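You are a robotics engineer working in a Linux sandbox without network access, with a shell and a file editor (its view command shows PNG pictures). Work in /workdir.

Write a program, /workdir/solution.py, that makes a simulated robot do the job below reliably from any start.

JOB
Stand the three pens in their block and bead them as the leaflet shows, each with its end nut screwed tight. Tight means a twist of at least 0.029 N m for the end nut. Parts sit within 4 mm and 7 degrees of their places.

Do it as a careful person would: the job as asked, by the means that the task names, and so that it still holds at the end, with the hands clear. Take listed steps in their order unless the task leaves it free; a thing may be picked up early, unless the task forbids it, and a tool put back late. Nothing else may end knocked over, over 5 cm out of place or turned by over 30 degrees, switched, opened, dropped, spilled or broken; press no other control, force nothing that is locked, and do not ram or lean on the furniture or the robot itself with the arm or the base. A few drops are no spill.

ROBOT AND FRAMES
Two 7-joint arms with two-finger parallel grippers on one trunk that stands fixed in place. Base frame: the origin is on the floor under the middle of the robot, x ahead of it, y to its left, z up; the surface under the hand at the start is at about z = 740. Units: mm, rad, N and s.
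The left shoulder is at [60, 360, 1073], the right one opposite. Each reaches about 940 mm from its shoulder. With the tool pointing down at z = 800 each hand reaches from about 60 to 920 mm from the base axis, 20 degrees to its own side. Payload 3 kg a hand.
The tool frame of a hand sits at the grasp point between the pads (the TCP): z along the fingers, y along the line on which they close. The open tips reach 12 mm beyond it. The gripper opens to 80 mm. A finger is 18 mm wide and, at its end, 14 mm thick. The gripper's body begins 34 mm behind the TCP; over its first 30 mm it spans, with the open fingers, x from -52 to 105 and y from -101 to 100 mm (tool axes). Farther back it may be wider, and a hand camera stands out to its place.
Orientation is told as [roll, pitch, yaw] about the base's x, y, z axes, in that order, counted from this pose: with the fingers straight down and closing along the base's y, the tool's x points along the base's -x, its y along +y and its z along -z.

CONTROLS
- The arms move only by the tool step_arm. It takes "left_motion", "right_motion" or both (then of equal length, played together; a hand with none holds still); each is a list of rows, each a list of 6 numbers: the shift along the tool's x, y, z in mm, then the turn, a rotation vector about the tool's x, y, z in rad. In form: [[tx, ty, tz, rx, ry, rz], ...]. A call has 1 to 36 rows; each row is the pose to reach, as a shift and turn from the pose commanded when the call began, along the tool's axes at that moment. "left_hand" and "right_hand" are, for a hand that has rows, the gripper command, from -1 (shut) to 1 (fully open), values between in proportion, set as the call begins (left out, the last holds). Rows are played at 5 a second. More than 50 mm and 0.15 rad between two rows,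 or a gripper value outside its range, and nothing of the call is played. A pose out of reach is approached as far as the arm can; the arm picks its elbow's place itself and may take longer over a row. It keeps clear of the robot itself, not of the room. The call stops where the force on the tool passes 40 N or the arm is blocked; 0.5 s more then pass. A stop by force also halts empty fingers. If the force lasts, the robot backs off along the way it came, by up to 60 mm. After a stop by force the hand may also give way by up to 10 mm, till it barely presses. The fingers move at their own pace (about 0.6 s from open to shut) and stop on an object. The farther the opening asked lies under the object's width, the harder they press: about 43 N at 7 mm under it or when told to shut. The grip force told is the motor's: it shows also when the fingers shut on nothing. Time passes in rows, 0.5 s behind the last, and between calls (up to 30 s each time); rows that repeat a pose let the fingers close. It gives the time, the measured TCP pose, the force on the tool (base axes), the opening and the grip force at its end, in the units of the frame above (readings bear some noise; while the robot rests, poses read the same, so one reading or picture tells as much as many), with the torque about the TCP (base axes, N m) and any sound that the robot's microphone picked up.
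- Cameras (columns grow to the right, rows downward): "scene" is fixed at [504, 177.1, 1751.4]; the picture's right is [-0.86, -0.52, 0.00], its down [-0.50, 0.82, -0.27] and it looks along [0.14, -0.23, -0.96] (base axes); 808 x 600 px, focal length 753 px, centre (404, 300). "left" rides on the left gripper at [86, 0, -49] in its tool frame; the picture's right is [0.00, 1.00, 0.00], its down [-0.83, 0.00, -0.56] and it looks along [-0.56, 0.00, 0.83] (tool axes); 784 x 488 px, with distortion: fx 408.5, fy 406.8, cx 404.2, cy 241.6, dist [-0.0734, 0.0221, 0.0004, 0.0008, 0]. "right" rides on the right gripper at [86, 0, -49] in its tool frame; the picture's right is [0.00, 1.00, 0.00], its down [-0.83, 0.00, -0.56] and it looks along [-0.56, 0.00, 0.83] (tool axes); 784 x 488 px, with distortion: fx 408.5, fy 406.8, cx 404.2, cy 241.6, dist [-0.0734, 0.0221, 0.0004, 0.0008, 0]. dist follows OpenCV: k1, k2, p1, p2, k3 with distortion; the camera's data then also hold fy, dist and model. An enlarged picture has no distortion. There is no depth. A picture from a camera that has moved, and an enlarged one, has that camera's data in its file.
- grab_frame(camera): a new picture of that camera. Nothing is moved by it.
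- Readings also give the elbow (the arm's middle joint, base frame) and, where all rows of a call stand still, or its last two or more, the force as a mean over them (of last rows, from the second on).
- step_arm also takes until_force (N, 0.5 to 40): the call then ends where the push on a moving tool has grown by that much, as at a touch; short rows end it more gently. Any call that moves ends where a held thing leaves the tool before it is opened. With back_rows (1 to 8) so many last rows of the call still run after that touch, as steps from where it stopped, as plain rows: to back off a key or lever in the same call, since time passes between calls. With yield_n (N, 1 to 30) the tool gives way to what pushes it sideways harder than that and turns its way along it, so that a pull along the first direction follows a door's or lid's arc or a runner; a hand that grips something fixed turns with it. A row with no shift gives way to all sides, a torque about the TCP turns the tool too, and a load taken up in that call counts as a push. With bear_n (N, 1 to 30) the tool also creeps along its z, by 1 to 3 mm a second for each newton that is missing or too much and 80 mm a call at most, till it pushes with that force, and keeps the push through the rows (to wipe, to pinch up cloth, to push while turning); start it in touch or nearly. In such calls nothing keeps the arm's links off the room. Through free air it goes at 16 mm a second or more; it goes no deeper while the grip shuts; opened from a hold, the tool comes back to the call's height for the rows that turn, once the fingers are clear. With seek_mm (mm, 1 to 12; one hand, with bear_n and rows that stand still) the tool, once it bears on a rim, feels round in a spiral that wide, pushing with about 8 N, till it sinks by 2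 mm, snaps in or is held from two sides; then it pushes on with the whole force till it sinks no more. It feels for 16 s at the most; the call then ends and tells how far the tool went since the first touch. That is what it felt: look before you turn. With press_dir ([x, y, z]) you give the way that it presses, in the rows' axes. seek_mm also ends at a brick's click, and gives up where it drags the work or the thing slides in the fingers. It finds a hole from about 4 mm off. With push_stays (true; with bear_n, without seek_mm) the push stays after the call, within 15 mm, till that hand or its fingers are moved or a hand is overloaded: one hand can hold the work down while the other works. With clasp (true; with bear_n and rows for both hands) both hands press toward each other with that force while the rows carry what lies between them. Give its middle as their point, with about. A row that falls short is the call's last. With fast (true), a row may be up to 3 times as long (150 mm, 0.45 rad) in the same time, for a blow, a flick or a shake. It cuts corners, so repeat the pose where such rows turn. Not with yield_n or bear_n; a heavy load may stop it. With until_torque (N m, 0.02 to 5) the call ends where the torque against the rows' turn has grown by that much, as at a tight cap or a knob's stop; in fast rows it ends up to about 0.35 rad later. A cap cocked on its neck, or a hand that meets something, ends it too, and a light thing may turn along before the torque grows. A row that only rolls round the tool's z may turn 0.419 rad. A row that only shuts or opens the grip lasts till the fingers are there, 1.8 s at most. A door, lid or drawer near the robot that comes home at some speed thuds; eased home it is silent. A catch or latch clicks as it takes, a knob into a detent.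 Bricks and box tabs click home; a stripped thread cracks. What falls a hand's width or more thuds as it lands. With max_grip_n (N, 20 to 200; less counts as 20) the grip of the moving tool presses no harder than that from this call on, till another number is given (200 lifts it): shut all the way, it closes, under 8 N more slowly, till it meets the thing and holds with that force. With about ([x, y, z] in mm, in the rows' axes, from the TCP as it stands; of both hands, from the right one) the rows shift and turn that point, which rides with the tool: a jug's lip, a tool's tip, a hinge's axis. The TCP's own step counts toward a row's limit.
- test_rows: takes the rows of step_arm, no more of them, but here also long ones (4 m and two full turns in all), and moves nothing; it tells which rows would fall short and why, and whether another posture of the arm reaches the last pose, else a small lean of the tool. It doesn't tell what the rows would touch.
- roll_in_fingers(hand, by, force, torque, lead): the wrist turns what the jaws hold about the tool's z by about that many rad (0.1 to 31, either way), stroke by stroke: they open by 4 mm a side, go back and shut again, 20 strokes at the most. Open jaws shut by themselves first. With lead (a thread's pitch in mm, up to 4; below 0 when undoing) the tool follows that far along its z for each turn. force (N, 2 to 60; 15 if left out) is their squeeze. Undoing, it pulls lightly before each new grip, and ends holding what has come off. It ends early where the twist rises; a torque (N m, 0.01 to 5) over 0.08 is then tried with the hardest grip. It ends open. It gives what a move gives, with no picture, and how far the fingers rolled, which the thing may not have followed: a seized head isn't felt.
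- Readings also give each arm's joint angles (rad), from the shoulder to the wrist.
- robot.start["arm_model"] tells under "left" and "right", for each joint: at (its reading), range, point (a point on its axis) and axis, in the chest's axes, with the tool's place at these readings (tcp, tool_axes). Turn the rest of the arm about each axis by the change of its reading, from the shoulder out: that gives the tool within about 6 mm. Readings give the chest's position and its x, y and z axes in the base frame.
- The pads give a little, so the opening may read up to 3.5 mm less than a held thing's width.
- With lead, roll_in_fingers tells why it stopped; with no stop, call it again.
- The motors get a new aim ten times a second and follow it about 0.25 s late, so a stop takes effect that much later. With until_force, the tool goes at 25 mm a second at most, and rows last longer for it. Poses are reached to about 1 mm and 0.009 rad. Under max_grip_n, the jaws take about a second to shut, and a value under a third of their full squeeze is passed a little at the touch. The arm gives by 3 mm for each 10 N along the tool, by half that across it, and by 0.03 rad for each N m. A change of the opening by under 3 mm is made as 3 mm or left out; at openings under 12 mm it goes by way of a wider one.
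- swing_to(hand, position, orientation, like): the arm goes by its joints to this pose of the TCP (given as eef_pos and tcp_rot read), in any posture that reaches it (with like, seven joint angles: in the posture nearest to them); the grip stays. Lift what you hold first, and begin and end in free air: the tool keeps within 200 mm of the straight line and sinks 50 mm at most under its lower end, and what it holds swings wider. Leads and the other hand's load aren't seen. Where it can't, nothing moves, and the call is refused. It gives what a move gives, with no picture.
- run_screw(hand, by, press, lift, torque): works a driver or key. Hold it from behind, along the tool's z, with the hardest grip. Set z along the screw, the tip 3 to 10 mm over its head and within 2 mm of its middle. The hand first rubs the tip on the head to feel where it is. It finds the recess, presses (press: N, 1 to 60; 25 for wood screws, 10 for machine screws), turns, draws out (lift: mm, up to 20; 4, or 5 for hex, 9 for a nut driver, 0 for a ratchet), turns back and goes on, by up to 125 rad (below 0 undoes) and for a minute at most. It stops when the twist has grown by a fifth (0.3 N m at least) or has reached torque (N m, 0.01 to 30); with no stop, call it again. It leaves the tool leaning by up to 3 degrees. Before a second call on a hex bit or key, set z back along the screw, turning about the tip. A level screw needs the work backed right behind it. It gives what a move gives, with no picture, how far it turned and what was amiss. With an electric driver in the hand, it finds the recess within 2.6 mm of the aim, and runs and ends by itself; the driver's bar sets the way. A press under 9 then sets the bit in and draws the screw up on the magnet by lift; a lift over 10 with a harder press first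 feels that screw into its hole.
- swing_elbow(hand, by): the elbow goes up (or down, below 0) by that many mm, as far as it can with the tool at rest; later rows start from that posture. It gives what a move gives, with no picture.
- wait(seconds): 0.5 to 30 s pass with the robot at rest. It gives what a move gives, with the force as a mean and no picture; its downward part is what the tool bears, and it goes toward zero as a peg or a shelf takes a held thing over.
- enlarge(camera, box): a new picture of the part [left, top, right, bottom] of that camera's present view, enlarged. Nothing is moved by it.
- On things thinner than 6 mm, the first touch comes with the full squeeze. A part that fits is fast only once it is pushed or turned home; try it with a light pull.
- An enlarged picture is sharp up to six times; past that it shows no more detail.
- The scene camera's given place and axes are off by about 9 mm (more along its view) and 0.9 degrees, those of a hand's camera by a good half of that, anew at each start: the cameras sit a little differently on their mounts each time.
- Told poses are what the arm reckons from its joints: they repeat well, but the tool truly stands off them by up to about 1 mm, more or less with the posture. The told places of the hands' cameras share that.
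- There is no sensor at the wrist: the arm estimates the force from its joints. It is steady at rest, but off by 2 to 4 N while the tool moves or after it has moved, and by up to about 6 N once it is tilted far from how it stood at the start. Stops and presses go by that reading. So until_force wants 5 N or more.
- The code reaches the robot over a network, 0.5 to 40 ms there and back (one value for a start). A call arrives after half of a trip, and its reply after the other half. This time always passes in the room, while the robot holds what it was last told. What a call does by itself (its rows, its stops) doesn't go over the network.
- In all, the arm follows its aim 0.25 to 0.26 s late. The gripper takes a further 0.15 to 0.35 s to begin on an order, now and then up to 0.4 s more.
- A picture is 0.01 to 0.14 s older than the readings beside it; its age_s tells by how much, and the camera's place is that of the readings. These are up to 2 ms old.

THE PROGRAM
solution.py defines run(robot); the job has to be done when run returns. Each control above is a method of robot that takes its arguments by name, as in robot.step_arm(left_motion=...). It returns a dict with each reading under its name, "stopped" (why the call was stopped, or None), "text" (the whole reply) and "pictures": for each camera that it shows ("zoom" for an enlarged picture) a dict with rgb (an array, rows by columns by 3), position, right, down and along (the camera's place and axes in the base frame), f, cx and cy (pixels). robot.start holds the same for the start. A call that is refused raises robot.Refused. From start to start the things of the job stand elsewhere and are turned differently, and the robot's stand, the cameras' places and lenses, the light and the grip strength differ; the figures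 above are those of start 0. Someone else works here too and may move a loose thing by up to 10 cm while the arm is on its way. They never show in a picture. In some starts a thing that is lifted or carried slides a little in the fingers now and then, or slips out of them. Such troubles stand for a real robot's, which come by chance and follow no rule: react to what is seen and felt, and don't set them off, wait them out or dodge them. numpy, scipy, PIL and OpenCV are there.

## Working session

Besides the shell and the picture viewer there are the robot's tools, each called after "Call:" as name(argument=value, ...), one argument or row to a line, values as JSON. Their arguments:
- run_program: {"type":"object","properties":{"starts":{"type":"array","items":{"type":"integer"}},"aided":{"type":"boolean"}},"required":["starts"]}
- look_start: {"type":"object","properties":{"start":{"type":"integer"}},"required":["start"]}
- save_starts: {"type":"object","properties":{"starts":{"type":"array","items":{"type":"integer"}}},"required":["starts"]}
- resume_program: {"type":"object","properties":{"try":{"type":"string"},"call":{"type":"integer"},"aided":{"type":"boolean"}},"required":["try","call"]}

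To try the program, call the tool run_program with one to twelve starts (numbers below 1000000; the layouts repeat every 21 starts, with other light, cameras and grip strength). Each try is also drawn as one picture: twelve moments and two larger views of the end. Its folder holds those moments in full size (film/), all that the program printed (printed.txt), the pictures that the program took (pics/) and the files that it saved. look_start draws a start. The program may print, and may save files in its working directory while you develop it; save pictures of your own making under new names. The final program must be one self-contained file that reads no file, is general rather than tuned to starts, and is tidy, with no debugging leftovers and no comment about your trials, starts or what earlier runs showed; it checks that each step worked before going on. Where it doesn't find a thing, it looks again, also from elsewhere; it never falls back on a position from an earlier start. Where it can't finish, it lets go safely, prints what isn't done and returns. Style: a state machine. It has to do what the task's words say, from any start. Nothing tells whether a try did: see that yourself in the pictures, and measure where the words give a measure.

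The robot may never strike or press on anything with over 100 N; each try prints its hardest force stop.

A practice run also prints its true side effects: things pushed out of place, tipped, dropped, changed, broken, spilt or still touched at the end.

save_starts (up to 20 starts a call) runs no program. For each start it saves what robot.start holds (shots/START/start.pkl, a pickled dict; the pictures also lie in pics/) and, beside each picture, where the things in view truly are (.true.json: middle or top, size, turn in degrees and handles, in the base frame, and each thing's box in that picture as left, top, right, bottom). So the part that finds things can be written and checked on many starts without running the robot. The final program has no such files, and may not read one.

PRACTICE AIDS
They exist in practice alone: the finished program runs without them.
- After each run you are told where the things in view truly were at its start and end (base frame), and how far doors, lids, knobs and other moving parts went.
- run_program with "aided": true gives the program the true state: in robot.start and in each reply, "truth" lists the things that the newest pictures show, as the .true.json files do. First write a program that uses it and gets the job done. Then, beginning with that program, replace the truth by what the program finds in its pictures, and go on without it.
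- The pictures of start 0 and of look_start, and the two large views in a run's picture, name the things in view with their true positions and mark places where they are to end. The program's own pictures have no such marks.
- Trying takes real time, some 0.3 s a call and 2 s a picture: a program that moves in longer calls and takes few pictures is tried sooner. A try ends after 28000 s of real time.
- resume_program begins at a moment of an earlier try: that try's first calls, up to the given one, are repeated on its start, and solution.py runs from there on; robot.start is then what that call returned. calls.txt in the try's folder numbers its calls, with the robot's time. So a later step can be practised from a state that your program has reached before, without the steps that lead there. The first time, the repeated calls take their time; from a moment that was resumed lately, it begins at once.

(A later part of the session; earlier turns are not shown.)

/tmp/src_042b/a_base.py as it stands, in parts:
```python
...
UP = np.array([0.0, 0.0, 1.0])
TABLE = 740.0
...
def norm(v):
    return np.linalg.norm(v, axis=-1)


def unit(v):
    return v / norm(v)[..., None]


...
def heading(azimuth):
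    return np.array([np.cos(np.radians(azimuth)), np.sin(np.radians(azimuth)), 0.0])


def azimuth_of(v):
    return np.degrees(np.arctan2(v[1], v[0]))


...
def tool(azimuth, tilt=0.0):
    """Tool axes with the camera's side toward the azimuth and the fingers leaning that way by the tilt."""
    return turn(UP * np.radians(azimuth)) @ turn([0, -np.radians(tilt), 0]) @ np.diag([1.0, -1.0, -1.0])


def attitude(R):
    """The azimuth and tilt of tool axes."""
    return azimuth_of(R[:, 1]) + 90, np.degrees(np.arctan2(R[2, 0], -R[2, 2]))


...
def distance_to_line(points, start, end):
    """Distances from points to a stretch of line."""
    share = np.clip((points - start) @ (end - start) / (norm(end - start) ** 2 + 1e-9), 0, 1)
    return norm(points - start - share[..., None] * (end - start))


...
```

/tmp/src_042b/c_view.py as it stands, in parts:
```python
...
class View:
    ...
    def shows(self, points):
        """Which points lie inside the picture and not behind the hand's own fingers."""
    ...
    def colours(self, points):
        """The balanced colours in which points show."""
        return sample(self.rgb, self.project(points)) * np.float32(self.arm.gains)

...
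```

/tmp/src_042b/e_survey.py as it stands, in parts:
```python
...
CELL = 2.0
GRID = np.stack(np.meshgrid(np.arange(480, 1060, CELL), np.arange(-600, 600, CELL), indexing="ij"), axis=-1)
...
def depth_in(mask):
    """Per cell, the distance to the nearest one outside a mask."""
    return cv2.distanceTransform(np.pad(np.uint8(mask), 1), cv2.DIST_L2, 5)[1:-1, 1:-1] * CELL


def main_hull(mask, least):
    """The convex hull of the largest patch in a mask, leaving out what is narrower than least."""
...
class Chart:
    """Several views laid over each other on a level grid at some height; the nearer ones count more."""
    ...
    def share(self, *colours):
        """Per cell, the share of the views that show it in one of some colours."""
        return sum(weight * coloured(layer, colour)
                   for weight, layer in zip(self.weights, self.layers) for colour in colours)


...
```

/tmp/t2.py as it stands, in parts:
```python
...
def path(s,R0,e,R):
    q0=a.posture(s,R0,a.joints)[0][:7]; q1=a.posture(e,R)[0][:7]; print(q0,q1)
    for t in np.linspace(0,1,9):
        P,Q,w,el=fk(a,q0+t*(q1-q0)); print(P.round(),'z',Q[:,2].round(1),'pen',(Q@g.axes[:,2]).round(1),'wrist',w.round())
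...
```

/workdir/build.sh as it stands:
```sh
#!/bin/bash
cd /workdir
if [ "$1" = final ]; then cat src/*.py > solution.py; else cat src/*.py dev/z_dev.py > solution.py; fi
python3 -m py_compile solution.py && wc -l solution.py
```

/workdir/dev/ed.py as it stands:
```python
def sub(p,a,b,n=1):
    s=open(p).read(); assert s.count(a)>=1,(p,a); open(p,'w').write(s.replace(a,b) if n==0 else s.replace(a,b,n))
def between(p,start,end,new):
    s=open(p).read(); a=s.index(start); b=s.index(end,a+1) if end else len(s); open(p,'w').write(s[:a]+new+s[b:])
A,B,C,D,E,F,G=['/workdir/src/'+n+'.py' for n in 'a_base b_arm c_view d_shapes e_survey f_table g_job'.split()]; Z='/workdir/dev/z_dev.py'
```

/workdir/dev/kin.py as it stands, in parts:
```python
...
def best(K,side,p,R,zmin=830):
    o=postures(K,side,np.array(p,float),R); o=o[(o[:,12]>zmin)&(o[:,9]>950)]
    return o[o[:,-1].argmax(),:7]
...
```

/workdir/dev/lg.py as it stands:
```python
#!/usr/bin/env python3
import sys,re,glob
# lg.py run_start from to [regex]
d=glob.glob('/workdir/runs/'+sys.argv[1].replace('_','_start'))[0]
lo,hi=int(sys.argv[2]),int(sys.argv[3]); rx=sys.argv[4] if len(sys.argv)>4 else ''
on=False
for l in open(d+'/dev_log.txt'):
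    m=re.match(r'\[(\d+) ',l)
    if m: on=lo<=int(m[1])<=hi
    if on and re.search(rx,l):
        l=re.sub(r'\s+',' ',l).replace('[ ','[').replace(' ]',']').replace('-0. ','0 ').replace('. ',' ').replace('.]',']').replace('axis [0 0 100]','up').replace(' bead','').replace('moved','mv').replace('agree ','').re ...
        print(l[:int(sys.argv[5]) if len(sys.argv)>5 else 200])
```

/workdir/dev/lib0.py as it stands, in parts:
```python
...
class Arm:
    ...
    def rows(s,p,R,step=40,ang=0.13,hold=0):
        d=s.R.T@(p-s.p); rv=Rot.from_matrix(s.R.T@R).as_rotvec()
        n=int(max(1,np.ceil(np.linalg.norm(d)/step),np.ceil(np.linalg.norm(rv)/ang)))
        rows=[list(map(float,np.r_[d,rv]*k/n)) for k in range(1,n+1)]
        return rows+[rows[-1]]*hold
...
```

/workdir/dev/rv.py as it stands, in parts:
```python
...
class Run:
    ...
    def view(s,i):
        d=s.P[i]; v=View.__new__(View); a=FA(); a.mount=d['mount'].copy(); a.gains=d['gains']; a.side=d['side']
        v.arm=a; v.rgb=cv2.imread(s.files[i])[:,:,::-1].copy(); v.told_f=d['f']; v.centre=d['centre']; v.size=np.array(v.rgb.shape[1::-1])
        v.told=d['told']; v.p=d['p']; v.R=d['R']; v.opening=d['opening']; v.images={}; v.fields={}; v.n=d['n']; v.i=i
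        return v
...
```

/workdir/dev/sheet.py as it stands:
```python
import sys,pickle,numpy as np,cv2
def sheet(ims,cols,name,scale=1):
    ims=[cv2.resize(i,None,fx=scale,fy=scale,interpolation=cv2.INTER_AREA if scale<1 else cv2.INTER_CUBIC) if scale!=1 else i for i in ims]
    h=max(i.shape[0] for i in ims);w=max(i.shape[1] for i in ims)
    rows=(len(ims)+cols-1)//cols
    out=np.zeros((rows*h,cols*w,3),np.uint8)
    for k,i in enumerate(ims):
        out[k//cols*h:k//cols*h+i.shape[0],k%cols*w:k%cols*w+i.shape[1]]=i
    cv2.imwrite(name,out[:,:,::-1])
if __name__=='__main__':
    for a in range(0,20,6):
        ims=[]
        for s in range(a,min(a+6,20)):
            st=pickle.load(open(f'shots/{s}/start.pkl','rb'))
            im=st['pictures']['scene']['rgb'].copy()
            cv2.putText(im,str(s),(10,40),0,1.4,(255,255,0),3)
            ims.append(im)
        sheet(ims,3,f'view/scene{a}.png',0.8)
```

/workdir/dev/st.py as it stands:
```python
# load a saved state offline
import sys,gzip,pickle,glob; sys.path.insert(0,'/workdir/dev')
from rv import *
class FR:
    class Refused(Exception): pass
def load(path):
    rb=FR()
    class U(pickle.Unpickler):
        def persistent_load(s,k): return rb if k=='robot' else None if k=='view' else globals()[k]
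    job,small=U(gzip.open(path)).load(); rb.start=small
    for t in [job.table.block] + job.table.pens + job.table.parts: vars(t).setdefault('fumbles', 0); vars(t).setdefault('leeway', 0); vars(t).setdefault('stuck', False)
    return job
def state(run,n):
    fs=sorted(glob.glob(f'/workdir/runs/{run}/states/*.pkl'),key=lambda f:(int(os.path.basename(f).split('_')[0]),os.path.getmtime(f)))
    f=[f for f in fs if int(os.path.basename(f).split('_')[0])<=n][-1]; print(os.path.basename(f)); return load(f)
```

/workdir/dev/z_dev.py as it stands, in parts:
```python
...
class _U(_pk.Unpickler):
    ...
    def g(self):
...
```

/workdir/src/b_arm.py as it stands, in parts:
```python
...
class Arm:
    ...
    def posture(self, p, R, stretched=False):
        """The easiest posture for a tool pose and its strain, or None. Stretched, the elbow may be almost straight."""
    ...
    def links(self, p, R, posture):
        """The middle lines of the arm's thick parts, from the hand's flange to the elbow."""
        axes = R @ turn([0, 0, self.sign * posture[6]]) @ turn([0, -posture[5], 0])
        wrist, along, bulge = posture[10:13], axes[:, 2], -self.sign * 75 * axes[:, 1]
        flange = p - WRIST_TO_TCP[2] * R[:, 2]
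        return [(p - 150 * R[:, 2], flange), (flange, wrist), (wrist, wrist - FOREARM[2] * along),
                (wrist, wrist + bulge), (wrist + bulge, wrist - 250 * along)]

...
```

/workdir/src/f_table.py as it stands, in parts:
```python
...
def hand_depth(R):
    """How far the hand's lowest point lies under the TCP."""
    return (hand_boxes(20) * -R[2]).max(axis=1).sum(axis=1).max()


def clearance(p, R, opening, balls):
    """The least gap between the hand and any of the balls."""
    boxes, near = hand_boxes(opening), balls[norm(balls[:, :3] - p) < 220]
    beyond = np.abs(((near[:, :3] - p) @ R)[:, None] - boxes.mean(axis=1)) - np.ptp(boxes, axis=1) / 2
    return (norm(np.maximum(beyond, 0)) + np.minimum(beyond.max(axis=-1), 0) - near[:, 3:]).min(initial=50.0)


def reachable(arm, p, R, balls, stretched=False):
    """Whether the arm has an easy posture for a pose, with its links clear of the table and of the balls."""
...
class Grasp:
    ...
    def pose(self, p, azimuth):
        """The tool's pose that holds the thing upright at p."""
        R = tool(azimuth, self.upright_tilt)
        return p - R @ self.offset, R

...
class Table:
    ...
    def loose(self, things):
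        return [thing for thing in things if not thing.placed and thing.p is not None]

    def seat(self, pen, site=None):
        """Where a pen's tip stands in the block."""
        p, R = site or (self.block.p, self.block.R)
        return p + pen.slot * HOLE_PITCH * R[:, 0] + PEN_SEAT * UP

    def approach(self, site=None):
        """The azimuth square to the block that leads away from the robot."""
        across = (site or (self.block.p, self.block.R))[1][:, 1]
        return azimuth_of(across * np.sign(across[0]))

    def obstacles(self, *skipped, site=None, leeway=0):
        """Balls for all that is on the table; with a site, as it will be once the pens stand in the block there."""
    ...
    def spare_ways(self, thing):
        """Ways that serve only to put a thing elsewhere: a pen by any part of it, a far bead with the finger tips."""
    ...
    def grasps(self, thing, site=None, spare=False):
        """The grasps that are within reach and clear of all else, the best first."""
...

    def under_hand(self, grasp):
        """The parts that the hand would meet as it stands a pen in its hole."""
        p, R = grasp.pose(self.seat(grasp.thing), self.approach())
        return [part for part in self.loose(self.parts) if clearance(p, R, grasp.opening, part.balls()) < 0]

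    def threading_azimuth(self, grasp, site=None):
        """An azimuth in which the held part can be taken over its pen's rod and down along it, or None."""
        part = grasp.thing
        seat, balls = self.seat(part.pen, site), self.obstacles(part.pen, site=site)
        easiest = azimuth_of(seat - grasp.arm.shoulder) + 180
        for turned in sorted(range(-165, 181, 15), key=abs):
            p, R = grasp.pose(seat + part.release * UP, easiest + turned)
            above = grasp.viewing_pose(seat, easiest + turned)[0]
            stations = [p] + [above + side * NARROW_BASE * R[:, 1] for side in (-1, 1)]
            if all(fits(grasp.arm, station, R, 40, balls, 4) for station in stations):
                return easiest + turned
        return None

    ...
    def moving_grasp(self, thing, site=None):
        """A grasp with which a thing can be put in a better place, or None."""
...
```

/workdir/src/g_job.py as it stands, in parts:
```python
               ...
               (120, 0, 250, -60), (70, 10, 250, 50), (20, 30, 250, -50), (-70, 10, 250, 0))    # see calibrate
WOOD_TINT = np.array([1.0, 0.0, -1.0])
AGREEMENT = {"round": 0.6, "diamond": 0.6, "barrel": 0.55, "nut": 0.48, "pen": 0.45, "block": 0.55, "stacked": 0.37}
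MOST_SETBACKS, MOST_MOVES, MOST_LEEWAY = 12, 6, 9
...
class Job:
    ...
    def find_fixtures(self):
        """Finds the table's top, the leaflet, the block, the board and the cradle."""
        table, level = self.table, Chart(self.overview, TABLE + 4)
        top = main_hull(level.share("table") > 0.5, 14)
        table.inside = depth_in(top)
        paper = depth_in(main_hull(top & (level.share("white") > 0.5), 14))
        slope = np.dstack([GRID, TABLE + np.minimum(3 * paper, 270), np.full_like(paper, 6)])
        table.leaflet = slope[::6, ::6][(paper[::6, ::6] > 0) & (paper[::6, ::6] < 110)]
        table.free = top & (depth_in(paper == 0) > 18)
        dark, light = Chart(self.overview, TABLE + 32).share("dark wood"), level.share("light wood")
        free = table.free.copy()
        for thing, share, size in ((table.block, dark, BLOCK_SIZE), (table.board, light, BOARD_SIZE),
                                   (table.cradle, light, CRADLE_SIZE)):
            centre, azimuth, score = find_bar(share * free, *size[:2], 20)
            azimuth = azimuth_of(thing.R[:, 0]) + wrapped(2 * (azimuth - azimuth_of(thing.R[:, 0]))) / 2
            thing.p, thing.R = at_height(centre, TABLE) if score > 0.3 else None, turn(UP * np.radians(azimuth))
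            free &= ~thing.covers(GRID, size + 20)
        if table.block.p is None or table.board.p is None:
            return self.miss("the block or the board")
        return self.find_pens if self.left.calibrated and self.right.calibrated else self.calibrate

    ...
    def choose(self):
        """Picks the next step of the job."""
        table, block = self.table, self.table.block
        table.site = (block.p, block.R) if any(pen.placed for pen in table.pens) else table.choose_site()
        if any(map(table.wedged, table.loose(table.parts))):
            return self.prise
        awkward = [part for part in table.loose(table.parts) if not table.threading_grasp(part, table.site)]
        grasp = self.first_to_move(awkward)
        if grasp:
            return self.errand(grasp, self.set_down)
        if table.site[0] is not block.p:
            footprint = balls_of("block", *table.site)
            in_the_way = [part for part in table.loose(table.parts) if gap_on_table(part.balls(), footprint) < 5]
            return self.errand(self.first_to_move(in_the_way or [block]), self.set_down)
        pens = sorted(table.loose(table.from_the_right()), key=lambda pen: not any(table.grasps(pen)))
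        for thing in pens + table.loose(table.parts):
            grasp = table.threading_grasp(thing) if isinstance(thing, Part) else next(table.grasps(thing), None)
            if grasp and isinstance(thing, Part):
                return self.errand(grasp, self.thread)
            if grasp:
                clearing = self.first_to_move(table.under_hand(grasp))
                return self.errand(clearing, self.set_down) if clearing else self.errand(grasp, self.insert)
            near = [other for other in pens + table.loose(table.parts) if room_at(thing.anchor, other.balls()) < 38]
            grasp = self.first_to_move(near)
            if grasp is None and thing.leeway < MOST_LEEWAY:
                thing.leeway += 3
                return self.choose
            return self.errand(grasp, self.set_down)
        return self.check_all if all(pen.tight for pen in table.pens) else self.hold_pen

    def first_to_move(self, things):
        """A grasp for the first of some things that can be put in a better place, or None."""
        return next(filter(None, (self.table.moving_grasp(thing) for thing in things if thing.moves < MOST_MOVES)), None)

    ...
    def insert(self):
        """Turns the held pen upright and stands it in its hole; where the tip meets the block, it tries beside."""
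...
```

```bash
cd /workdir && cat > /tmp/far.py <<'E'
import sys,time; sys.path.insert(0,'/workdir/dev')
from st import *
for run,n in (('042_start86',299),('038_start65',311),('042_start82',523)):
    fs=sorted(glob.glob(f'/workdir/runs/{run}/states/*_choose.pkl'),key=lambda f:int(os.path.basename(f).split('_')[0]))
    f=[f for f in fs if int(os.path.basename(f).split('_')[0])>n][0]; print(f)
    J=load(f); T=J.table
    for part in T.loose(T.parts):
        part.leeway=0
        d=min(norm((part.p-a.shoulder)[:2]) for a in J.arms)
        if d>850:
            t=time.time(); g=T.moving_grasp(part); print(part,part.p,'%.0f'%d,part.upright,[bool(p.placed) for p in T.pens],T.block.p, g and (g.arm.side,g.p,np.array(attitude(g.R)),g.offset,g.arm.posture(g.p,g.R,True)),'%.1fs'%(time.time()-t))
            balls=T.obstacles(part); rows=[]
            for anchor,az,tilt,cost in T.spare_ways(part):
                R=tool(az,tilt); lift=max(741.5+hand_depth(R)-anchor[2],0); p=anchor+lift*(UP-np.tan(np.radians(tilt/2))*heading(az))
                for a in J.arms:
                    po,s=a.posture(p,R,True)
                    if po is not None: rows.append((a.side[0],round(az),tilt,round(cost,1),'s%.1f'%s,'wz%.0f'%po[12],'ez%.0f'%po[9],'q4 %.2f'%po[3],'link',[int((distance_to_line(balls[:,:3],s_,e)-balls[:,3]).min()) for s_,e in a.links(p,R,po)],'hand %.0f'%clearance(p,R,30,balls),reachable(a,p+170*UP,R,balls)))
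            for r in rows[::max(1,len(rows)//12)]: print('  ',*r)
E
python3 /tmp/far.py
```

```text
/workdir/runs/042_start86/states/341_choose.pkl
yellow round bead [880.85  44.65 750.69] 879 True [False, False, False] [683.94  39.7  739.58] ('left', array([878.88,  45.4 , 756.48]), array([-21.01,  40.  ]), array([-2.11,  0.  ,  5.79]), (array([   0.33,    1.45,    0.06,    0.79,   -0.13,    0.21,   -3.07,  364.42,  249.97, 1030.21,  694.1 ,  122.97,  858.62]), np.float64(1.0487069794195256))) 0.3s
   l -21 34 0.0 s1.2 wz879 ez1019 q4 0.67 link [131, 93, 93, 91, 91] hand 8 True
   l -21 34 4.5 s1.0 wz879 ez1036 q4 0.76 link [128, 93, 93, 91, 91] hand 10 True
   l -21 40 2.5 s1.0 wz859 ez1037 q4 0.83 link [115, 73, 73, 69, 69] hand 18 True
   l -21 45 0.0 s1.1 wz841 ez1028 q4 0.82 link [104, 55, 55, 49, 49] hand 17 True
   l -21 45 4.5 s1.0 wz841 ez1038 q4 0.89 link [101, 55, 55, 49, 49] hand 17 True
   l -36 34 3.2 s1.8 wz881 ez1018 q4 0.67 link [139, 96, 96, 96, 109] hand -2 True
   l -36 40 0.8 s1.8 wz861 ez1019 q4 0.75 link [127, 75, 75, 75, 91] hand 1 True
   l -36 40 5.2 s1.6 wz861 ez1028 q4 0.81 link [125, 75, 75, 75, 89] hand 4 True
   l -36 45 3.2 s1.8 wz843 ez1018 q4 0.82 link [114, 57, 57, 57, 72] hand 6 True
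   l -6 34 0.8 s1.4 wz884 ez1008 q4 0.59 link [126, 98, 98, 79, 79] hand 6 True
   l -6 34 5.2 s1.0 wz885 ez1029 q4 0.71 link [123, 99, 99, 79, 79] hand 9 True
   l -6 40 3.2 s1.0 wz869 ez1035 q4 0.79 link [109, 83, 83, 55, 55] hand 17 True
   l -6 45 0.8 s1.1 wz857 ez1029 q4 0.79 link [97, 71, 71, 35, 35] hand 15 True
   l -6 45 5.2 s1.0 wz859 ez1039 q4 0.85 link [95, 73, 73, 35, 35] hand 17 True
   l 11 40 5.2 s1.3 wz887 ez1014 q4 0.62 link [106, 101, 101, 59, 59] hand -3 True
   l 11 45 3.2 s1.3 wz881 ez1019 q4 0.66 link [94, 95, 95, 46, 46] hand -4 True
/workdir/runs/038_start65/states/353_choose.pkl
yellow round bead [887.38 -24.35 749.46] 893 True [False, False, False] [636.48  38.66 740.13] None 0.1s
   r 22 40 4.5 s1.6 wz858 ez995 q4 0.58 link [115, 85, 85, 72, 72] hand -14 True
   r 22 45 2.5 s1.6 wz841 ez991 q4 0.60 link [108, 73, 73, 52, 52] hand -10 True
   r 22 45 4.5 s1.4 wz841 ez1001 q4 0.67 link [109, 73, 73, 52, 52] hand -11 True
   r 7 45 3.2 s2.1 wz852 ez984 q4 0.54 link [116, 77, 77, 35, 35] hand -16 True
   r 7 45 5.2 s1.5 wz853 ez998 q4 0.62 link [117, 80, 80, 35, 35] hand -15 True
   r 37 45 5.2 s2.9 wz845 ez990 q4 0.61 link [106, 89, 89, 75, 79] hand -19 True
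/workdir/runs/042_start82/states/572_choose.pkl
purple barrel bead [861.5  -46.31 750.43] 861 True [True, True, True] [624.78  25.56 739.73] None 0.3s
   r -27 40 0.0 s1.9 wz900 ez1004 q4 0.53 link [106, 40, 29, 18, 7] hand 1 True
   r -27 45 0.0 s1.3 wz897 ez1021 q4 0.64 link [91, 38, 29, 5, 0] hand -3 True
   r -12 34 0.8 s0.9 wz902 ez1049 q4 0.78 link [108, 60, 57, 2, -9] hand -2 True
   r -12 40 0.8 s0.9 wz894 ez1058 q4 0.87 link [89, 57, 55, -1, -1] hand -6 True
   r -12 45 0.8 s1.0 wz890 ez1061 q4 0.90 link [74, 53, 56, 14, 14] hand -10 True
   r 21 34 0.0 s0.8 wz879 ez1068 q4 0.96 link [119, 79, 78, 8, 7] hand 12 True
   r 21 40 0.0 s0.9 wz859 ez1068 q4 1.02 link [104, 80, 80, 5, 5] hand 8 True
   r 21 45 0.0 s0.9 wz841 ez1063 q4 1.03 link [92, 83, 85, 14, 14] hand 4 True
   r 6 34 0.8 s0.8 wz886 ez1066 q4 0.93 link [106, 71, 69, 1, 0] hand 8 True
   r 6 40 0.8 s0.8 wz871 ez1068 q4 0.99 link [85, 70, 74, 11, 11] hand 1 True
   r 6 45 0.8 s0.9 wz861 ez1064 q4 1.01 link [69, 65, 80, 30, 30] hand -3 True
   r 36 34 0.8 s1.3 wz880 ez1058 q4 0.92 link [122, 100, 100, 29, 29] hand 8 True
   r 36 40 0.8 s1.4 wz860 ez1053 q4 0.98 link [110, 104, 104, 31, 31] hand 12 True
   r 36 45 0.8 s1.4 wz842 ez1046 q4 1.00 link [100, 86, 86, 33, 33] hand 8 True
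```

```bash
cd /workdir && python3 - <<'E'
import sys; sys.path.insert(0,'dev')
from ed import *
between(F,'''        outward = [azimuth_of''','    def grasps(','''        outward = [azimuth_of(thing.p - arm.shoulder) for arm in (self.left, self.right) if isinstance(thing, Part)]
        ways = itertools.product(outward, range(-48, 49, 12), (24, 34, 40, 45), (0, 2.5, 4.5))
        return [(thing.p - short * heading(azimuth + turned), azimuth + turned, tilt, short + abs(turned) / 20)
                for azimuth, turned, tilt, short in ways]

''')
E
sed -i 's/for r in rows\[.*$/for r in sorted(rows,key=lambda r:-min(min(r[9])-54,float(r[10][5:])))[:4]: print("  ",*r)/' /tmp/far.py; python3 /tmp/far.py; python3 dev/rv.py 038_start65 2 0.6 353:4; grep -i leaflet -r shots/2/pics/*scene*.true.json | head -c 300
```

```text
/workdir/runs/042_start86/states/341_choose.pkl
yellow round bead [880.85  44.65 750.69] 879 True [False, False, False] [683.94  39.7  739.58] ('left', array([878.88,  45.4 , 756.48]), array([-21.01,  40.  ]), array([-2.11,  0.  ,  5.79]), (array([   0.33,    1.45,    0.06,    0.79,   -0.13,    0.21,   -3.07,  364.42,  249.97, 1030.21,  694.1 ,  122.97,  858.62]), np.float64(1.0487069794195256))) 0.4s
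   l -22 40 4.9 s1.0 wz859 ez1037 q4 0.83 link [115, 73, 73, 71, 71] hand 17 True
   l -22 40 6.9 s1.0 wz859 ez1042 q4 0.86 link [114, 73, 73, 71, 71] hand 19 True
   l -22 40 2.4 s1.1 wz859 ez1030 q4 0.79 link [117, 72, 72, 71, 71] hand 16 True
   l -21 40 0.0 s1.0 wz859 ez1030 q4 0.79 link [116, 73, 73, 69, 69] hand 16 True
/workdir/runs/038_start65/states/353_choose.pkl
yellow round bead [887.38 -24.35 749.46] 893 True [False, False, False] [636.48  38.66 740.13] None 0.2s
   r 23 45 4.9 s1.6 wz841 ez991 q4 0.61 link [108, 71, 71, 55, 56] hand -9 True
   r 22 45 2.5 s1.6 wz841 ez991 q4 0.60 link [108, 73, 73, 52, 52] hand -10 True
   r 23 45 6.9 s1.4 wz840 ez1001 q4 0.67 link [109, 74, 74, 54, 54] hand -11 True
   r 22 45 4.5 s1.4 wz841 ez1001 q4 0.67 link [109, 73, 73, 52, 52] hand -11 True
/workdir/runs/042_start82/states/572_choose.pkl
purple barrel bead [861.5  -46.31 750.43] 861 True [True, True, True] [624.78  25.56 739.73] ('right', array([859.96, -47.88, 756.48]), array([45.38, 40.  ]), array([-2.2 , -0.  ,  6.05]), (array([   0.51,    1.36,   -0.25,    0.87,    1.15,    0.45,    1.93,  354.55, -219.97, 1059.3 ,  691.15, -101.79,  895.01]), np.float64(1.8916952039799924))) 0.6s
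   r 45 40 1.2 s1.9 wz895 ez1059 q4 0.87 link [107, 67, 64, 64, 71] hand 12 True
   r 45 40 3.7 s1.8 wz895 ez1066 q4 0.90 link [106, 68, 65, 64, 71] hand 10 True
   r 45 40 5.7 s1.7 wz895 ez1070 q4 0.92 link [106, 68, 66, 64, 72] hand 9 True
   r 57 40 4.3 s1.3 wz901 ez1058 q4 0.84 link [106, 100, 98, 92, 94] hand 8 True
```

View /workdir/view/a.png

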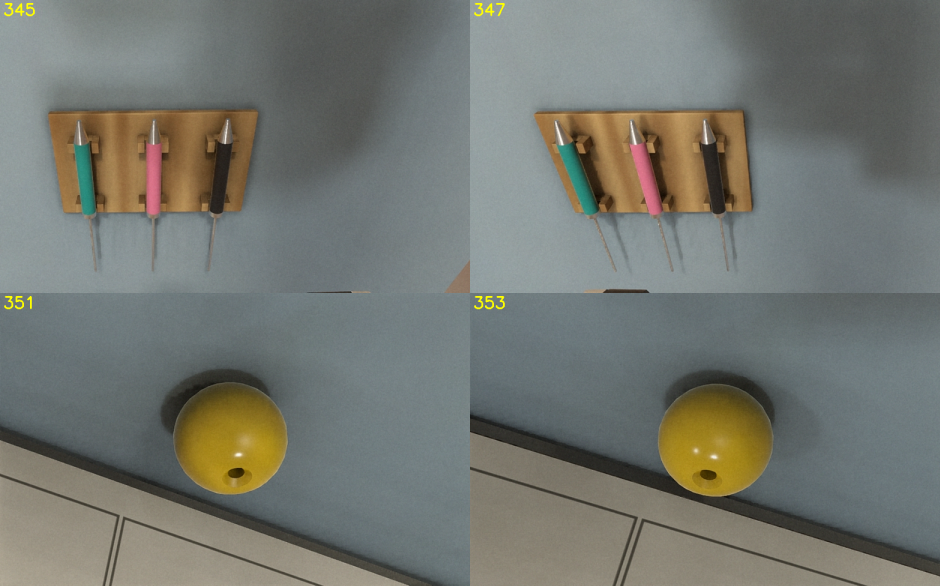

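```bash
cd /workdir && cat > /tmp/lf.py <<'E'
import sys; sys.path.insert(0,'/workdir/dev')
from st import *
for run in ('038_start65','042_start86','042_start63','042_start74'):
    r=Run(run); fs=sorted(glob.glob(f'/workdir/runs/{run}/states/*_choose.pkl'),key=lambda f:int(os.path.basename(f).split('_')[0])); J=load(fs[0]); T=J.table
    vs=[r.view(i) for i in (1,2,4,5)]
    for v in vs: v.arm.mount=(J.left if v.arm.side=='left' else J.right).mount; v.arm.gains=(J.left if v.arm.side=='left' else J.right).gains
    level=Chart(vs,TABLE+4); top=T.inside>0; hull=main_hull(top&(level.share('white')>0.5),14)
    pts=GRID[hull]; # front edge
    ys=np.unique(pts[:,1]); ys=ys[len(ys)//4:-len(ys)//4]; xs=np.array([pts[pts[:,1]==y,0].min() for y in ys]); k,x0=np.polyfit(ys,xs,1)
    along=unit(np.array([k,1,0])); out=np.array([along[1],-along[0],0]); c=np.array([x0+k*ys.mean(),ys.mean(),744]); best=[]
    for ang in range(20,91,5):
      for dx in (-4,-2,0,2,4):
        u=out*np.cos(np.radians(ang))+UP*np.sin(np.radians(ang)); A,B=np.meshgrid(np.arange(-90,90,1.),np.arange(5,100,1.)); P=c+dx*out+A[...,None]*along+B[...,None]*u
        L=[v.colours(P).mean(-1) for v in vs]; M=[v.shows(P) for v in vs]; s=[]
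        for i in range(4):
            for j in range(i):
                m=M[i]&M[j]
                if m.sum()>3000: s.append(np.corrcoef(L[i][m],L[j][m])[0,1])
        best.append((np.mean(s) if s else 0,ang,dx))
    print(run,c,'%.0f'%azimuth_of(out),[(round(float(a),2),b,d) for a,b,d in sorted(best)[-3:]])
E
python3 /tmp/lf.py
```

```text
038_start65 [931.67 123.   744.  ] -5 [(0.75, 65, 0), (0.77, 65, -2), (0.78, 65, -4)]
042_start86 [929.54 121.   744.  ] -5 [(0.89, 65, 2), (0.89, 60, -2), (0.94, 60, -4)]
042_start63 [954.46 -21.   744.  ] -2 [(0.93, 60, 0), (0.93, 65, 4), (0.94, 60, -2)]
042_start74 [971.87  23.   744.  ] 3 [(0.89, 65, 0), (0.91, 65, -4), (0.91, 65, -2)]
```

```bash
cd /workdir && python3 - <<'E'
import sys; sys.path.insert(0,'dev')
from ed import *
sub(G,'TABLE + np.minimum(3 * paper, 270)','TABLE + LEAFLET_SLOPE * paper')
sub(G,'WOOD_TINT = np.array([1.0, 0.0, -1.0])\n','WOOD_TINT, LEAFLET_SLOPE = np.array([1.0, 0.0, -1.0]), 2.2\n')
E
./build.sh; ls runs/038_start65/states runs/042_start86/states | grep survey | tr '\n' ' '; echo "/workdir/runs/042_start82/states/572_choose.pkl 650" > dev/resume.txt
```

```text
1958 solution.py
0_survey.pkl 1010_survey.pkl 1047_survey.pkl 316_survey.pkl 376_survey.pkl 712_survey.pkl 751_survey.pkl 788_survey.pkl 825_survey.pkl 862_survey.pkl 899_survey.pkl 936_survey.pkl 973_survey.pkl 0_survey.pkl 304_survey.pkl 625_survey.pkl 664_survey.pkl 701_survey.pkl 738_survey.pkl 775_survey.pkl 812_survey.pkl 849_survey.pkl 886_survey.pkl 923_survey.pkl 960_survey.pkl 997_survey.pkl 
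```

Call:
resume_program(
  try="runs/042_start82",
  call=572,
  aided=true,
)

```text
start 82: the program ran to its end; ended at 896 s after 85 calls; force stops 0; side effects: none; picture: runs/044_start82/film.png
truly, at the start (base frame, mm): pen block middle [719.0, 156.0, 763.0], turned -163.0 degrees; pink pen middle [759.0, 332.0, 759.0], turned -99.0 degrees; white round bead middle [604.0, -259.0, 750.0], turned 109.0 degrees; red diamond bead middle [784.0, 57.0, 750.0], turned -130.0 degrees; yellow round bead middle [784.0, -148.0, 758.0], turned 3.0 degrees; teal pen middle [751.0, 281.0, 759.0], turned -99.0 degrees; blue barrel bead middle [839.0, -322.0, 750.0], turned 147.0 degrees; white diamond bead middle [641.0, 20.0, 750.0], turned 61.0 degrees; green round bead middle [714.0, -6.0, 750.0], turned 78.0 degrees; black pen middle [767.0, 381.0, 759.0], turned -99.0 degrees; orange round bead middle [878.0, -153.0, 750.0], turned 134.0 degrees; purple barrel bead middle [765.0, -55.0, 750.0], turned 6.0 degrees; pink diamond bead middle [582.0, -195.0, 750.0], turned 148.0 degrees; end nut middle [730.0, -219.0, 756.0], turned -90.0 degrees; end nut middle [730.0, -171.0, 756.0], turned -90.0 degrees; end nut middle [780.0, -267.0, 756.0], turned -90.0 degrees
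truly, at the end (base frame, mm): pen block middle [624.0, 26.0, 763.0], turned -82.0 degrees; pink pen middle [615.0, 94.0, 822.0], turned -93.0 degrees; white round bead middle [615.0, 94.0, 840.0], turned 165.0 degrees; red diamond bead middle [615.0, 94.0, 860.0], turned -155.0 degrees; yellow round bead middle [617.0, 93.0, 880.0], turned -33.0 degrees; teal pen middle [624.0, 26.0, 822.0], turned -90.0 degrees; blue barrel bead middle [623.0, 26.0, 840.0], turned -178.0 degrees; white diamond bead middle [624.0, 25.0, 860.0], turned -74.0 degrees; green round bead middle [714.0, -6.0, 750.0], turned 78.0 degrees; black pen middle [633.0, -44.0, 822.0], turned -88.0 degrees; orange round bead middle [634.0, -44.0, 840.0], turned -63.0 degrees; purple barrel bead middle [634.0, -44.0, 860.0], turned 34.0 degrees; end nut middle [730.0, -219.0, 756.0], turned -90.0 degrees; end nut middle [730.0, -171.0, 756.0], turned -90.0 degrees; end nut middle [780.0, -267.0, 756.0], turned -90.0 degrees; pen rest middle [732.0, 337.0, 749.0], turned -9.0 degrees
The purple barrel bead is on the black pen.
The yellow round bead is on the pink pen.
['n'] > _S['until']: raise RuntimeError('enough')
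                                                  ^^^^^^^^^^^^^^^^^^^^^^^^^^^^
RuntimeError: enough
```

```bash
cd /workdir && python3 dev/lg.py 044_82 0 2000 "SETBACK|fetch|STOP|SOUND|lift|set_down|thread|grip|off|NOTE|REFUSED|purple|Trace|Error" 170 | head -30
```

```text
[572 0s] fetch purple barrel right [860 -47.9 756.5] [45.4 40] off [-2.2 0 6] 
[578 808s] loc 1 [862 -45 750.4] mv [0.5 1.3 0] up 0.92 | purple barrel err [0 0 0.4] t 0 
[583 815s] grip 16.8 
[583 815s] lift 
[584 815s] loc 1 [862.4 -45.3 749.8] mv [0.1 0.1 -0.6] axis [-1.2 0.1 100] 0.85 | purple barrel err [0.4 0.7 -0.2] t 0 
[586 816s] loc 1 [861.8 -44.7 779.2] mv [0 0.1 -0.1] axis [-1.2 -0.5 100] 0.82 | purple barrel err [-0.2 0.3 -0.8] t 0 
[586 816s] set_down purple barrel right [860.8 -46.9 757.1] [45.1 40.1] off [-2.6 0 6.5] 
[600 837s] loc 2 [606.5 -239.3 748.9] mv [0.4 0.1 -0.4] up 0.88 | purple barrel err [0.5 -0.3 -1.1] t 0 
[600 837s] rec barrel [606.5 -239.3 748.9] mv [-0.4 -0.7 -2] up 0.88 | purple barrel err [0.5 -0.3 -1.1] t 0 
[600 837s] fetch purple barrel right [606.5 -239.3 753.5] [180 0] off [0 0 4.6] 
[604 842s] loc 1 [606.4 -239 748.9] mv [-0.1 0.3 0] up 0.80 | purple barrel err [0.4 0 -1.1] t 0 
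[610 850s] grip 16.6 
[610 850s] lift 
[611 850s] loc 1 [606.4 -238.7 749.6] mv [0 0 0.7] axis [-0.5 0 100] 0.73 | purple barrel err [0.4 0.3 -0.4] t 0 
[613 851s] loc 1 [606.6 -238.4 779] mv [0 0 -0.1] axis [0.1 0.2 100] 0.81 | purple barrel err [0.6 -0.4 -1] t 0 
[613 851s] thread purple barrel right [605.9 -238.7 753.7] [180 0.2] off [-0.5 0 4.8] 
[621 858s] loc 1 [617.4 -1.8 933] mv [0 0 -0.1] axis [1.2 0.3 100] 0.83 | purple barrel err [0.4 0.2 -1] t 0 
[628 866s] loc 1 [633.9 -44.8 859.1] mv [0.3 -1.1 -0.1] axis [-1.3 0.1 100] 0.71 | purple barrel err [-0.1 -0.8 -0.9] t 0 
[628 866s] fetch yellow round right [783.5 -148.8 761.5] [255 0] off [0 0 3.8] 
[637 877s] grip 19.9 
[637 877s] lift 
[641 880s] thread yellow round right [784.3 -148.5 761.5] [255.1 -0] off [0.5 0 3.7] 
[657 896s] Traceback (most recent call last): 
 if _S.get('until') and _S['n'] > _S['until']: raise RuntimeError('enough') 
RuntimeError: enough 
```

```bash
cd /workdir && echo "/workdir/runs/038_start65/states/316_survey.pkl 400" > dev/resume.txt
```

```text
(no output)
```

Call:
resume_program(
  try="runs/038_start65",
  call=316,
  aided=true,
)

```text
start 65: the program ran to its end; ended at 546 s after 92 calls; force stops 0; side effects: none; picture: runs/045_start65/film.png
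truly, at the start (base frame, mm): pen block middle [740.0, 60.0, 763.0], turned -90.0 degrees; pink pen middle [716.0, 352.0, 759.0], turned -85.0 degrees; white round bead middle [616.0, -182.0, 750.0], turned -64.0 degrees; red diamond bead middle [640.0, -121.0, 750.0], turned -36.0 degrees; yellow round bead middle [842.0, -4.0, 750.0], turned -24.0 degrees; teal pen middle [720.0, 301.0, 759.0], turned -85.0 degrees; blue barrel bead middle [787.0, -376.0, 750.0], turned -138.0 degrees; white diamond bead middle [827.0, -75.0, 750.0], turned 94.0 degrees; green round bead middle [660.0, -35.0, 750.0], turned 77.0 degrees; black pen middle [712.0, 401.0, 759.0], turned -85.0 degrees; orange round bead middle [832.0, -399.0, 750.0], turned 154.0 degrees; purple barrel bead middle [601.0, -21.0, 750.0], turned -171.0 degrees; pink diamond bead middle [706.0, -240.0, 758.0], turned -88.0 degrees; end nut middle [756.0, -238.0, 756.0], turned -88.0 degrees; end nut middle [754.0, -190.0, 756.0], turned -88.0 degrees; end nut middle [800.0, -270.0, 754.0], turned -89.0 degrees
truly, at the end (base frame, mm): pen block middle [636.0, 39.0, 763.0], turned -82.0 degrees; pink pen middle [716.0, 352.0, 759.0], turned -86.0 degrees; white round bead middle [616.0, -182.0, 750.0], turned -64.0 degrees; red diamond bead middle [640.0, -121.0, 750.0], turned -36.0 degrees; yellow round bead middle [888.0, -25.0, 750.0], turned -24.0 degrees; teal pen middle [720.0, 301.0, 759.0], turned -86.0 degrees; blue barrel bead middle [787.0, -376.0, 750.0], turned -138.0 degrees; white diamond bead middle [827.0, -75.0, 750.0], turned 94.0 degrees; green round bead middle [626.0, -241.0, 750.0], turned 77.0 degrees; black pen middle [711.0, 402.0, 759.0], turned -85.0 degrees; orange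 round bead middle [832.0, -399.0, 750.0], turned 154.0 degrees; purple barrel bead middle [586.0, -280.0, 750.0], turned -171.0 degrees; pink diamond bead middle [706.0, -240.0, 758.0], turned -88.0 degrees; end nut middle [756.0, -238.0, 756.0], turned -88.0 degrees; end nut middle [754.0, -190.0, 756.0], turned -88.0 degrees; end nut middle [705.0, -360.0, 748.0], turned -112.0 degrees
Setback in insert: the black pen does not sit well in the fingers
['n'] > _S['until']: raise RuntimeError('enough')
                                                  ^^^^^^^^^^^^^^^^^^^^^^^^^^^^
RuntimeError: enough
```

```bash
cd /workdir && python3 dev/lg.py 045_65 0 2000 "SETBACK|fetch|STOP|SOUND|lift|set_down|thread|grip|off|NOTE|REFUSED|yellow|Trace|Error" 170 | head -30
```

```text
[353 469s] loc 2 [886.7 -24.9 750.5] mv [-0.1 0 -0.1] up 0.91 | yellow round err [-1.3 0.1 0.5] t 0 
[353 469s] rec round [886.7 -24.9 750.5] mv [0.7 1.1 -2.5] up 0.91 | yellow round err [-1.3 0.1 0.5] t 0 
[353 469s] fetch black pen left [694.2 399.8 761.5] [4.5 -11] off [-55.7 0 12.7] 
[367 493s] grip 9.9 
[367 493s] lift 
[370 494s] insert black pen left [695.7 399.7 760.8] [4.6 -11] off [-55.5 0.2 14.3] 
[380 508s] SETBACK the black pen does not sit well in the fingers 
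[387 520s] STOP step_arm stopped in row 5 (left hand): until_force [696.2 400.2 770.4] 
[408 546s] Traceback (most recent call last): 
 if _S.get('until') and _S['n'] > _S['until']: raise RuntimeError('enough') 
RuntimeError: enough 
```

```bash
cd /workdir && python3 dev/lg.py 045_65 353 390 "." 150 | tail -22; sed -i "s/for run,n in (.*/for run,n in (('045_start65',340),):/" /tmp/far.py; python3 /tmp/far.py; python3 dev/rv.py 045_start65 2 0.6 368:1 370:1 380:2
```

```text
[353 469s] loc 2 [886.7 -24.9 750.5] mv [-0.1 0 -0.1] up 0.91 | yellow round err [-1.3 0.1 0.5] t 0 
[353 469s] rec round [886.7 -24.9 750.5] mv [0.7 1.1 -2.5] up 0.91 | yellow round err [-1.3 0.1 0.5] t 0 
[353 469s] choose 
[353 469s] fetch black pen left [694.2 399.8 761.5] [4.5 -11] off [-55.7 0 12.7] 
[361 486s] loc 1 [712.5 401.2 760.9] mv [1.9 0.1 -0] axis [99.7 7.9 1.7] 0.73 | black pen err [0.5 0.2 1.9] t 90 
[367 493s] grip 9.9 
[367 493s] lift 
[368 493s] loc 1 [729.4 402 758.9] mv [-0.6 -0.3 0.6] axis [99.7 7.9 -1.4] 0.79 | black pen err [17.4 1 -0.1] t 90 
[370 494s] loc 1 [729.3 401.8 789.1] mv [-0.2 0 2] axis [99.7 7.9 -0.5] 0.77 | black pen err [17.3 0.8 0.1] t 90 
[370 494s] insert black pen left [695.7 399.7 760.8] [4.6 -11] off [-55.5 0.2 14.3] 
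[379 508s] block 0.88 
[380 508s] loc 1 [622 -33 905.2] mv [0.9 -0.3 6.9] axis [-1.1 0.5 100] 0.07 | black pen err [-8 -1 26.2] t 3 
[380 508s] SETBACK the black pen does not sit well in the fingers 
[380 508s] recover 
[387 520s] STOP step_arm stopped in row 5 (left hand): until_force [696.2 400.2 770.4] 
/workdir/runs/045_start65/states/353_choose.pkl
yellow round bead [886.68 -24.86 750.52] 892 True [False, False, False] [636.45  38.67 740.58] None 0.3s
   r 34 40 5.1 s2.6 wz862 ez989 q4 0.54 link [112, 94, 94, 86, 92] hand -5 True
   r 23 40 6.9 s1.5 wz858 ez999 q4 0.60 link [114, 87, 87, 71, 72] hand -7 True
   r 22 40 4.5 s1.5 wz859 ez999 q4 0.60 link [115, 87, 87, 70, 70] hand -7 True
   r 34 45 3.1 s2.5 wz845 ez988 q4 0.59 link [105, 82, 82, 71, 76] hand -8 True
```

View /workdir/view/a.png

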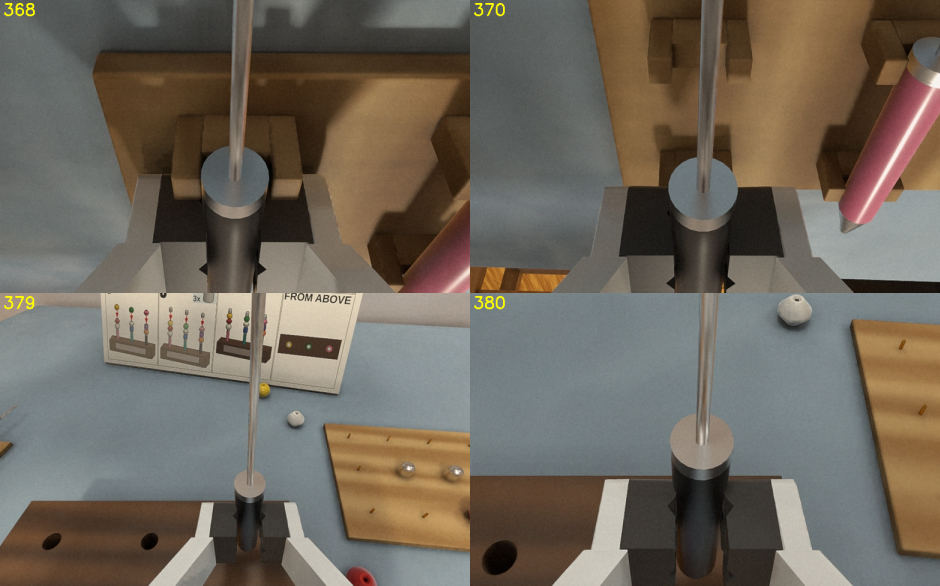

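```bash
cd /workdir && cat > /tmp/far2.py <<'E'
import sys; sys.path.insert(0,'/workdir/dev')
from st import *
J=state('045_start65',353); T=J.table; part=[p for p in T.parts if p.colour=='yellow'][0]
for az,tilt,short in ((22,40,4.5),(22,45,2.5),(22,45,4.5),(34,45,4.5)):
    R=tool(az,tilt); anchor=part.p-short*heading(az); lift=max(741.5+hand_depth(R)-anchor[2],0); p=anchor+lift*(UP-np.tan(np.radians(tilt/2))*heading(az))
    balls=T.obstacles(part); c=np.array([clearance(p,R,30,b[None]) for b in balls]); i=c.argsort()[:3]
    print(az,tilt,p,[(balls[k].round().tolist(),round(c[k],1),((balls[k,:3]-p)@R).round().tolist()) for k in i])
L=T.leaflet; print(L[np.abs(L[:,1]+24)<1][:6]); print(L[np.abs(L[:,1]-48)<1][:8]); print(L[np.abs(L[:,1]-120)<1][:8])
E
python3 /tmp/far2.py
```

```text
353_fetch.pkl
22 40 [880.49 -27.36 756.48] [([826.0, -74.0, 750.0, 11.0], np.float64(-7.4), [-56.0, 23.0, -39.0]), ([948.0, -108.0, 818.0, 6.0], np.float64(1.5), [65.0, 100.0, -27.0]), ([948.0, -96.0, 815.0, 6.0], np.float64(7.0), [66.0, 89.0, -21.0])]
22 45 [882.12 -26.71 756.35] [([826.0, -74.0, 750.0, 11.0], np.float64(-9.9), [-53.0, 23.0, -45.0]), ([948.0, -108.0, 818.0, 6.0], np.float64(5.9), [65.0, 100.0, -22.0]), ([948.0, -120.0, 812.0, 6.0], np.float64(10.6), [58.0, 111.0, -21.0])]
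22 45 [880.27 -27.46 756.35] [([826.0, -74.0, 750.0, 11.0], np.float64(-11.3), [-52.0, 23.0, -43.0]), ([948.0, -108.0, 818.0, 6.0], np.float64(7.3), [67.0, 100.0, -21.0]), ([948.0, -120.0, 812.0, 6.0], np.float64(11.7), [59.0, 111.0, -20.0])]
34 45 [880.94 -28.73 756.35] [([826.0, -74.0, 750.0, 11.0], np.float64(-9.1), [-54.0, 7.0, -46.0]), ([948.0, -108.0, 818.0, 6.0], np.float64(-3.8), [52.0, 103.0, -36.0]), ([948.0, -96.0, 815.0, 6.0], np.float64(-0.6), [54.0, 93.0, -29.0])]
[[924.   -24.   753.2    6.  ]
 [936.   -24.   778.67   6.  ]
 [948.   -24.   805.07   6.  ]
 [960.   -24.   792.8    6.  ]
 [972.   -24.   766.4    6.  ]]
[[936.   48.  766.4   6. ]
 [948.   48.  792.8   6. ]
 [960.   48.  792.8   6. ]
 [972.   48.  766.4   6. ]]
[[936.  120.  753.2   6. ]
 [948.  120.  779.6   6. ]
 [960.  120.  788.4   6. ]
 [972.  120.  762.    6. ]]
```

```bash
cd /workdir && python3 dev/mc.py 0 > /tmp/mc_before.txt 2>&1 & 
cd /workdir && sleep 5 && python3 - <<'E'
import sys; sys.path.insert(0,'dev')
from ed import *
between(G,'        paper = depth_in(main_hull(top','        dark, light =','''        paper = main_hull(top & (level.share("white") > 0.5), 14)
        behind = CELL * np.cumsum(np.cumsum(paper, axis=0) > 0, axis=0)
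        slope = np.dstack([GRID, TABLE + LEAFLET_SLOPE * behind, np.full_like(behind, 6)])[::3, ::6]
        table.leaflet = slope[(slope[..., 2] > TABLE) & (slope[..., 2] < TABLE + LEAFLET_HEIGHT)]
        table.free = top & (depth_in(~paper) > 14)
''')
sub(G,'WOOD_TINT, LEAFLET_SLOPE = np.array([1.0, 0.0, -1.0]), 2.2\n','WOOD_TINT = np.array([1.0, 0.0, -1.0])\nLEAFLET_SLOPE, LEAFLET_HEIGHT = 2.0, 220.0\n')
between(F,'    def under_hand(','    def threading_azimuth(','''    def under_hand(self, grasp, p, R):
        """The other parts that a grasping hand would meet in a pose."""
        others = [part for part in self.loose(self.parts) if part is not grasp.thing.real]
        return [part for part in others if clearance(p, R, grasp.opening, part.balls()) < 0.5]

    def blocking(self, part):
        """The parts that have to make way before a hand can get at a part."""
        twin = copy.copy(part)
        twin.leeway = 30
        grasp = next(itertools.chain(self.grasps(twin), self.grasps(twin, spare=True)), None)
        return self.under_hand(grasp, grasp.p, grasp.R) if grasp else []

''')
sub(G,'''        grasp = self.first_to_move(awkward)
''','''        grasp = self.first_to_move(itertools.chain(awkward, (other for part in awkward for other in table.blocking(part))))
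''')
sub(G,'''self.first_to_move(table.under_hand(grasp))''','''self.first_to_move(table.under_hand(grasp, *grasp.pose(table.seat(thing), table.approach())))''')
E
wait; cat /tmp/mc_before.txt | cut -c1-230 | sed 's/T\[[0-9 ]*\]\/[0-9]*//g'
```

```text
ok  0 0 mv:steel_nu.r.20 mv:green_ro.r.0 BLOCK>[648.  50.]/16    lee 0 22s worst 2s
ok  1 0  lee 0 0s worst 0s
ok  2 0 mv:green_ro.r.0 mv:steel_nu.r.90 mv:steel_nu.r.20 BLOCK>[684.  38.]/8 mv:yellow_r.r.0    lee 0 28s worst 3s
ok  3 0 mv:green_ro.l.0 mv:steel_nu.r.90 mv:steel_nu.r.20 BLOCK>[612.   2.]/8    lee 0 23s worst 2s
ok  4 0 mv:steel_nu.r.90 mv:steel_nu.r.20 mv:steel_nu.r.90 mv:steel_nu.r.20 BLOCK>[648. -46.]/-0    lee 0 28s worst 2s
ok  5 0 mv:steel_nu.r.90 mv:steel_nu.r.20 mv:yellow_r.l.0 BLOCK>[648.  50.]/8    lee 0 25s worst 2s
ok  6 0 mv:red_diam.l.0 mv:white_di.r.0 mv:yellow_r.r.0 BLOCK>[648.  26.]/8    lee 0 23s worst 2s
ok  7 0 mv:red_diam.r.0 mv:yellow_r.l.0 mv:steel_nu.r.90 mv:steel_nu.r.20 mv:white_di.l.0 BLOCK>[636.  50.]/-8    lee 0 27s worst 3s
ok  8 0 mv:steel_nu.r.90 mv:steel_nu.r.20 BLOCK>[624.  26.]/-8    lee 0 21s worst 3s
ok  9 0 mv:red_diam.r.0 mv:yellow_r.l.0 mv:steel_nu.r.20 mv:steel_nu.r.90 mv:steel_nu.r.20 BLOCK>[696.  38.]/16 mv:green_ro.l.0    lee 0 29s worst 2s
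ok  10 0 mv:white_ro.r.0 mv:red_diam.l.0 mv:steel_nu.r.90 mv:steel_nu.r.20 BLOCK>[612.  50.]/8    lee 0 24s worst 2s
ok  11 0 BLOCK>[648.  26.]/8    lee 0 17s worst 2s
ok  12 0 mv:yellow_r.r.0 mv:steel_nu.r.20 BLOCK>[672.  38.]/8 mv:white_ro.r.0 mv:purple_b.l.0    lee 0 24s worst 2s
ok  13 0 mv:white_di.r.0 BLOCK>[660. -82.]/22 mv:green_ro.r.73 mv:green_ro.r.13    lee 0 27s worst 4s
ok  14 0 mv:blue_bar.r.20 mv:red_diam.r.0 BLOCK>[660.  50.]/8    lee 0 20s worst 2s
ok  15 0 mv:white_di.l.0 mv:green_ro.l.0 mv:steel_nu.r.90 mv:steel_nu.r.20 BLOCK>[684.  38.]/8 mv:red_diam.r.0   mv:purple_b.l.0  lee 0 29s worst 2s
ok  16 0 BLOCK>[636.  50.]/-8    lee 0 16s worst 2s
ok  17 0 mv:red_diam.l.0 mv:green_ro.l.0 mv:steel_nu.r.90 mv:steel_nu.r.20 BLOCK>[660.  50.]/8 mv:yellow_r.l.0    lee 0 26s worst 2s
ok  18 0 mv:yellow_r.l.0 mv:steel_nu.r.90 mv:steel_nu.r.20 BLOCK>[624.  50.]/-8    lee 0 27s worst 3s
ok  19 0 mv:white_ro.r.21 mv:white_di.l.0 BLOCK>[624.  26.]/8    lee 0 19s worst 2s
ok  20 0 mv:red_diam.r.0 mv:pink_dia.r.52 mv:pink_dia.r.0 BLOCK>[648.  50.]/8    lee 0 24s worst 2s
```

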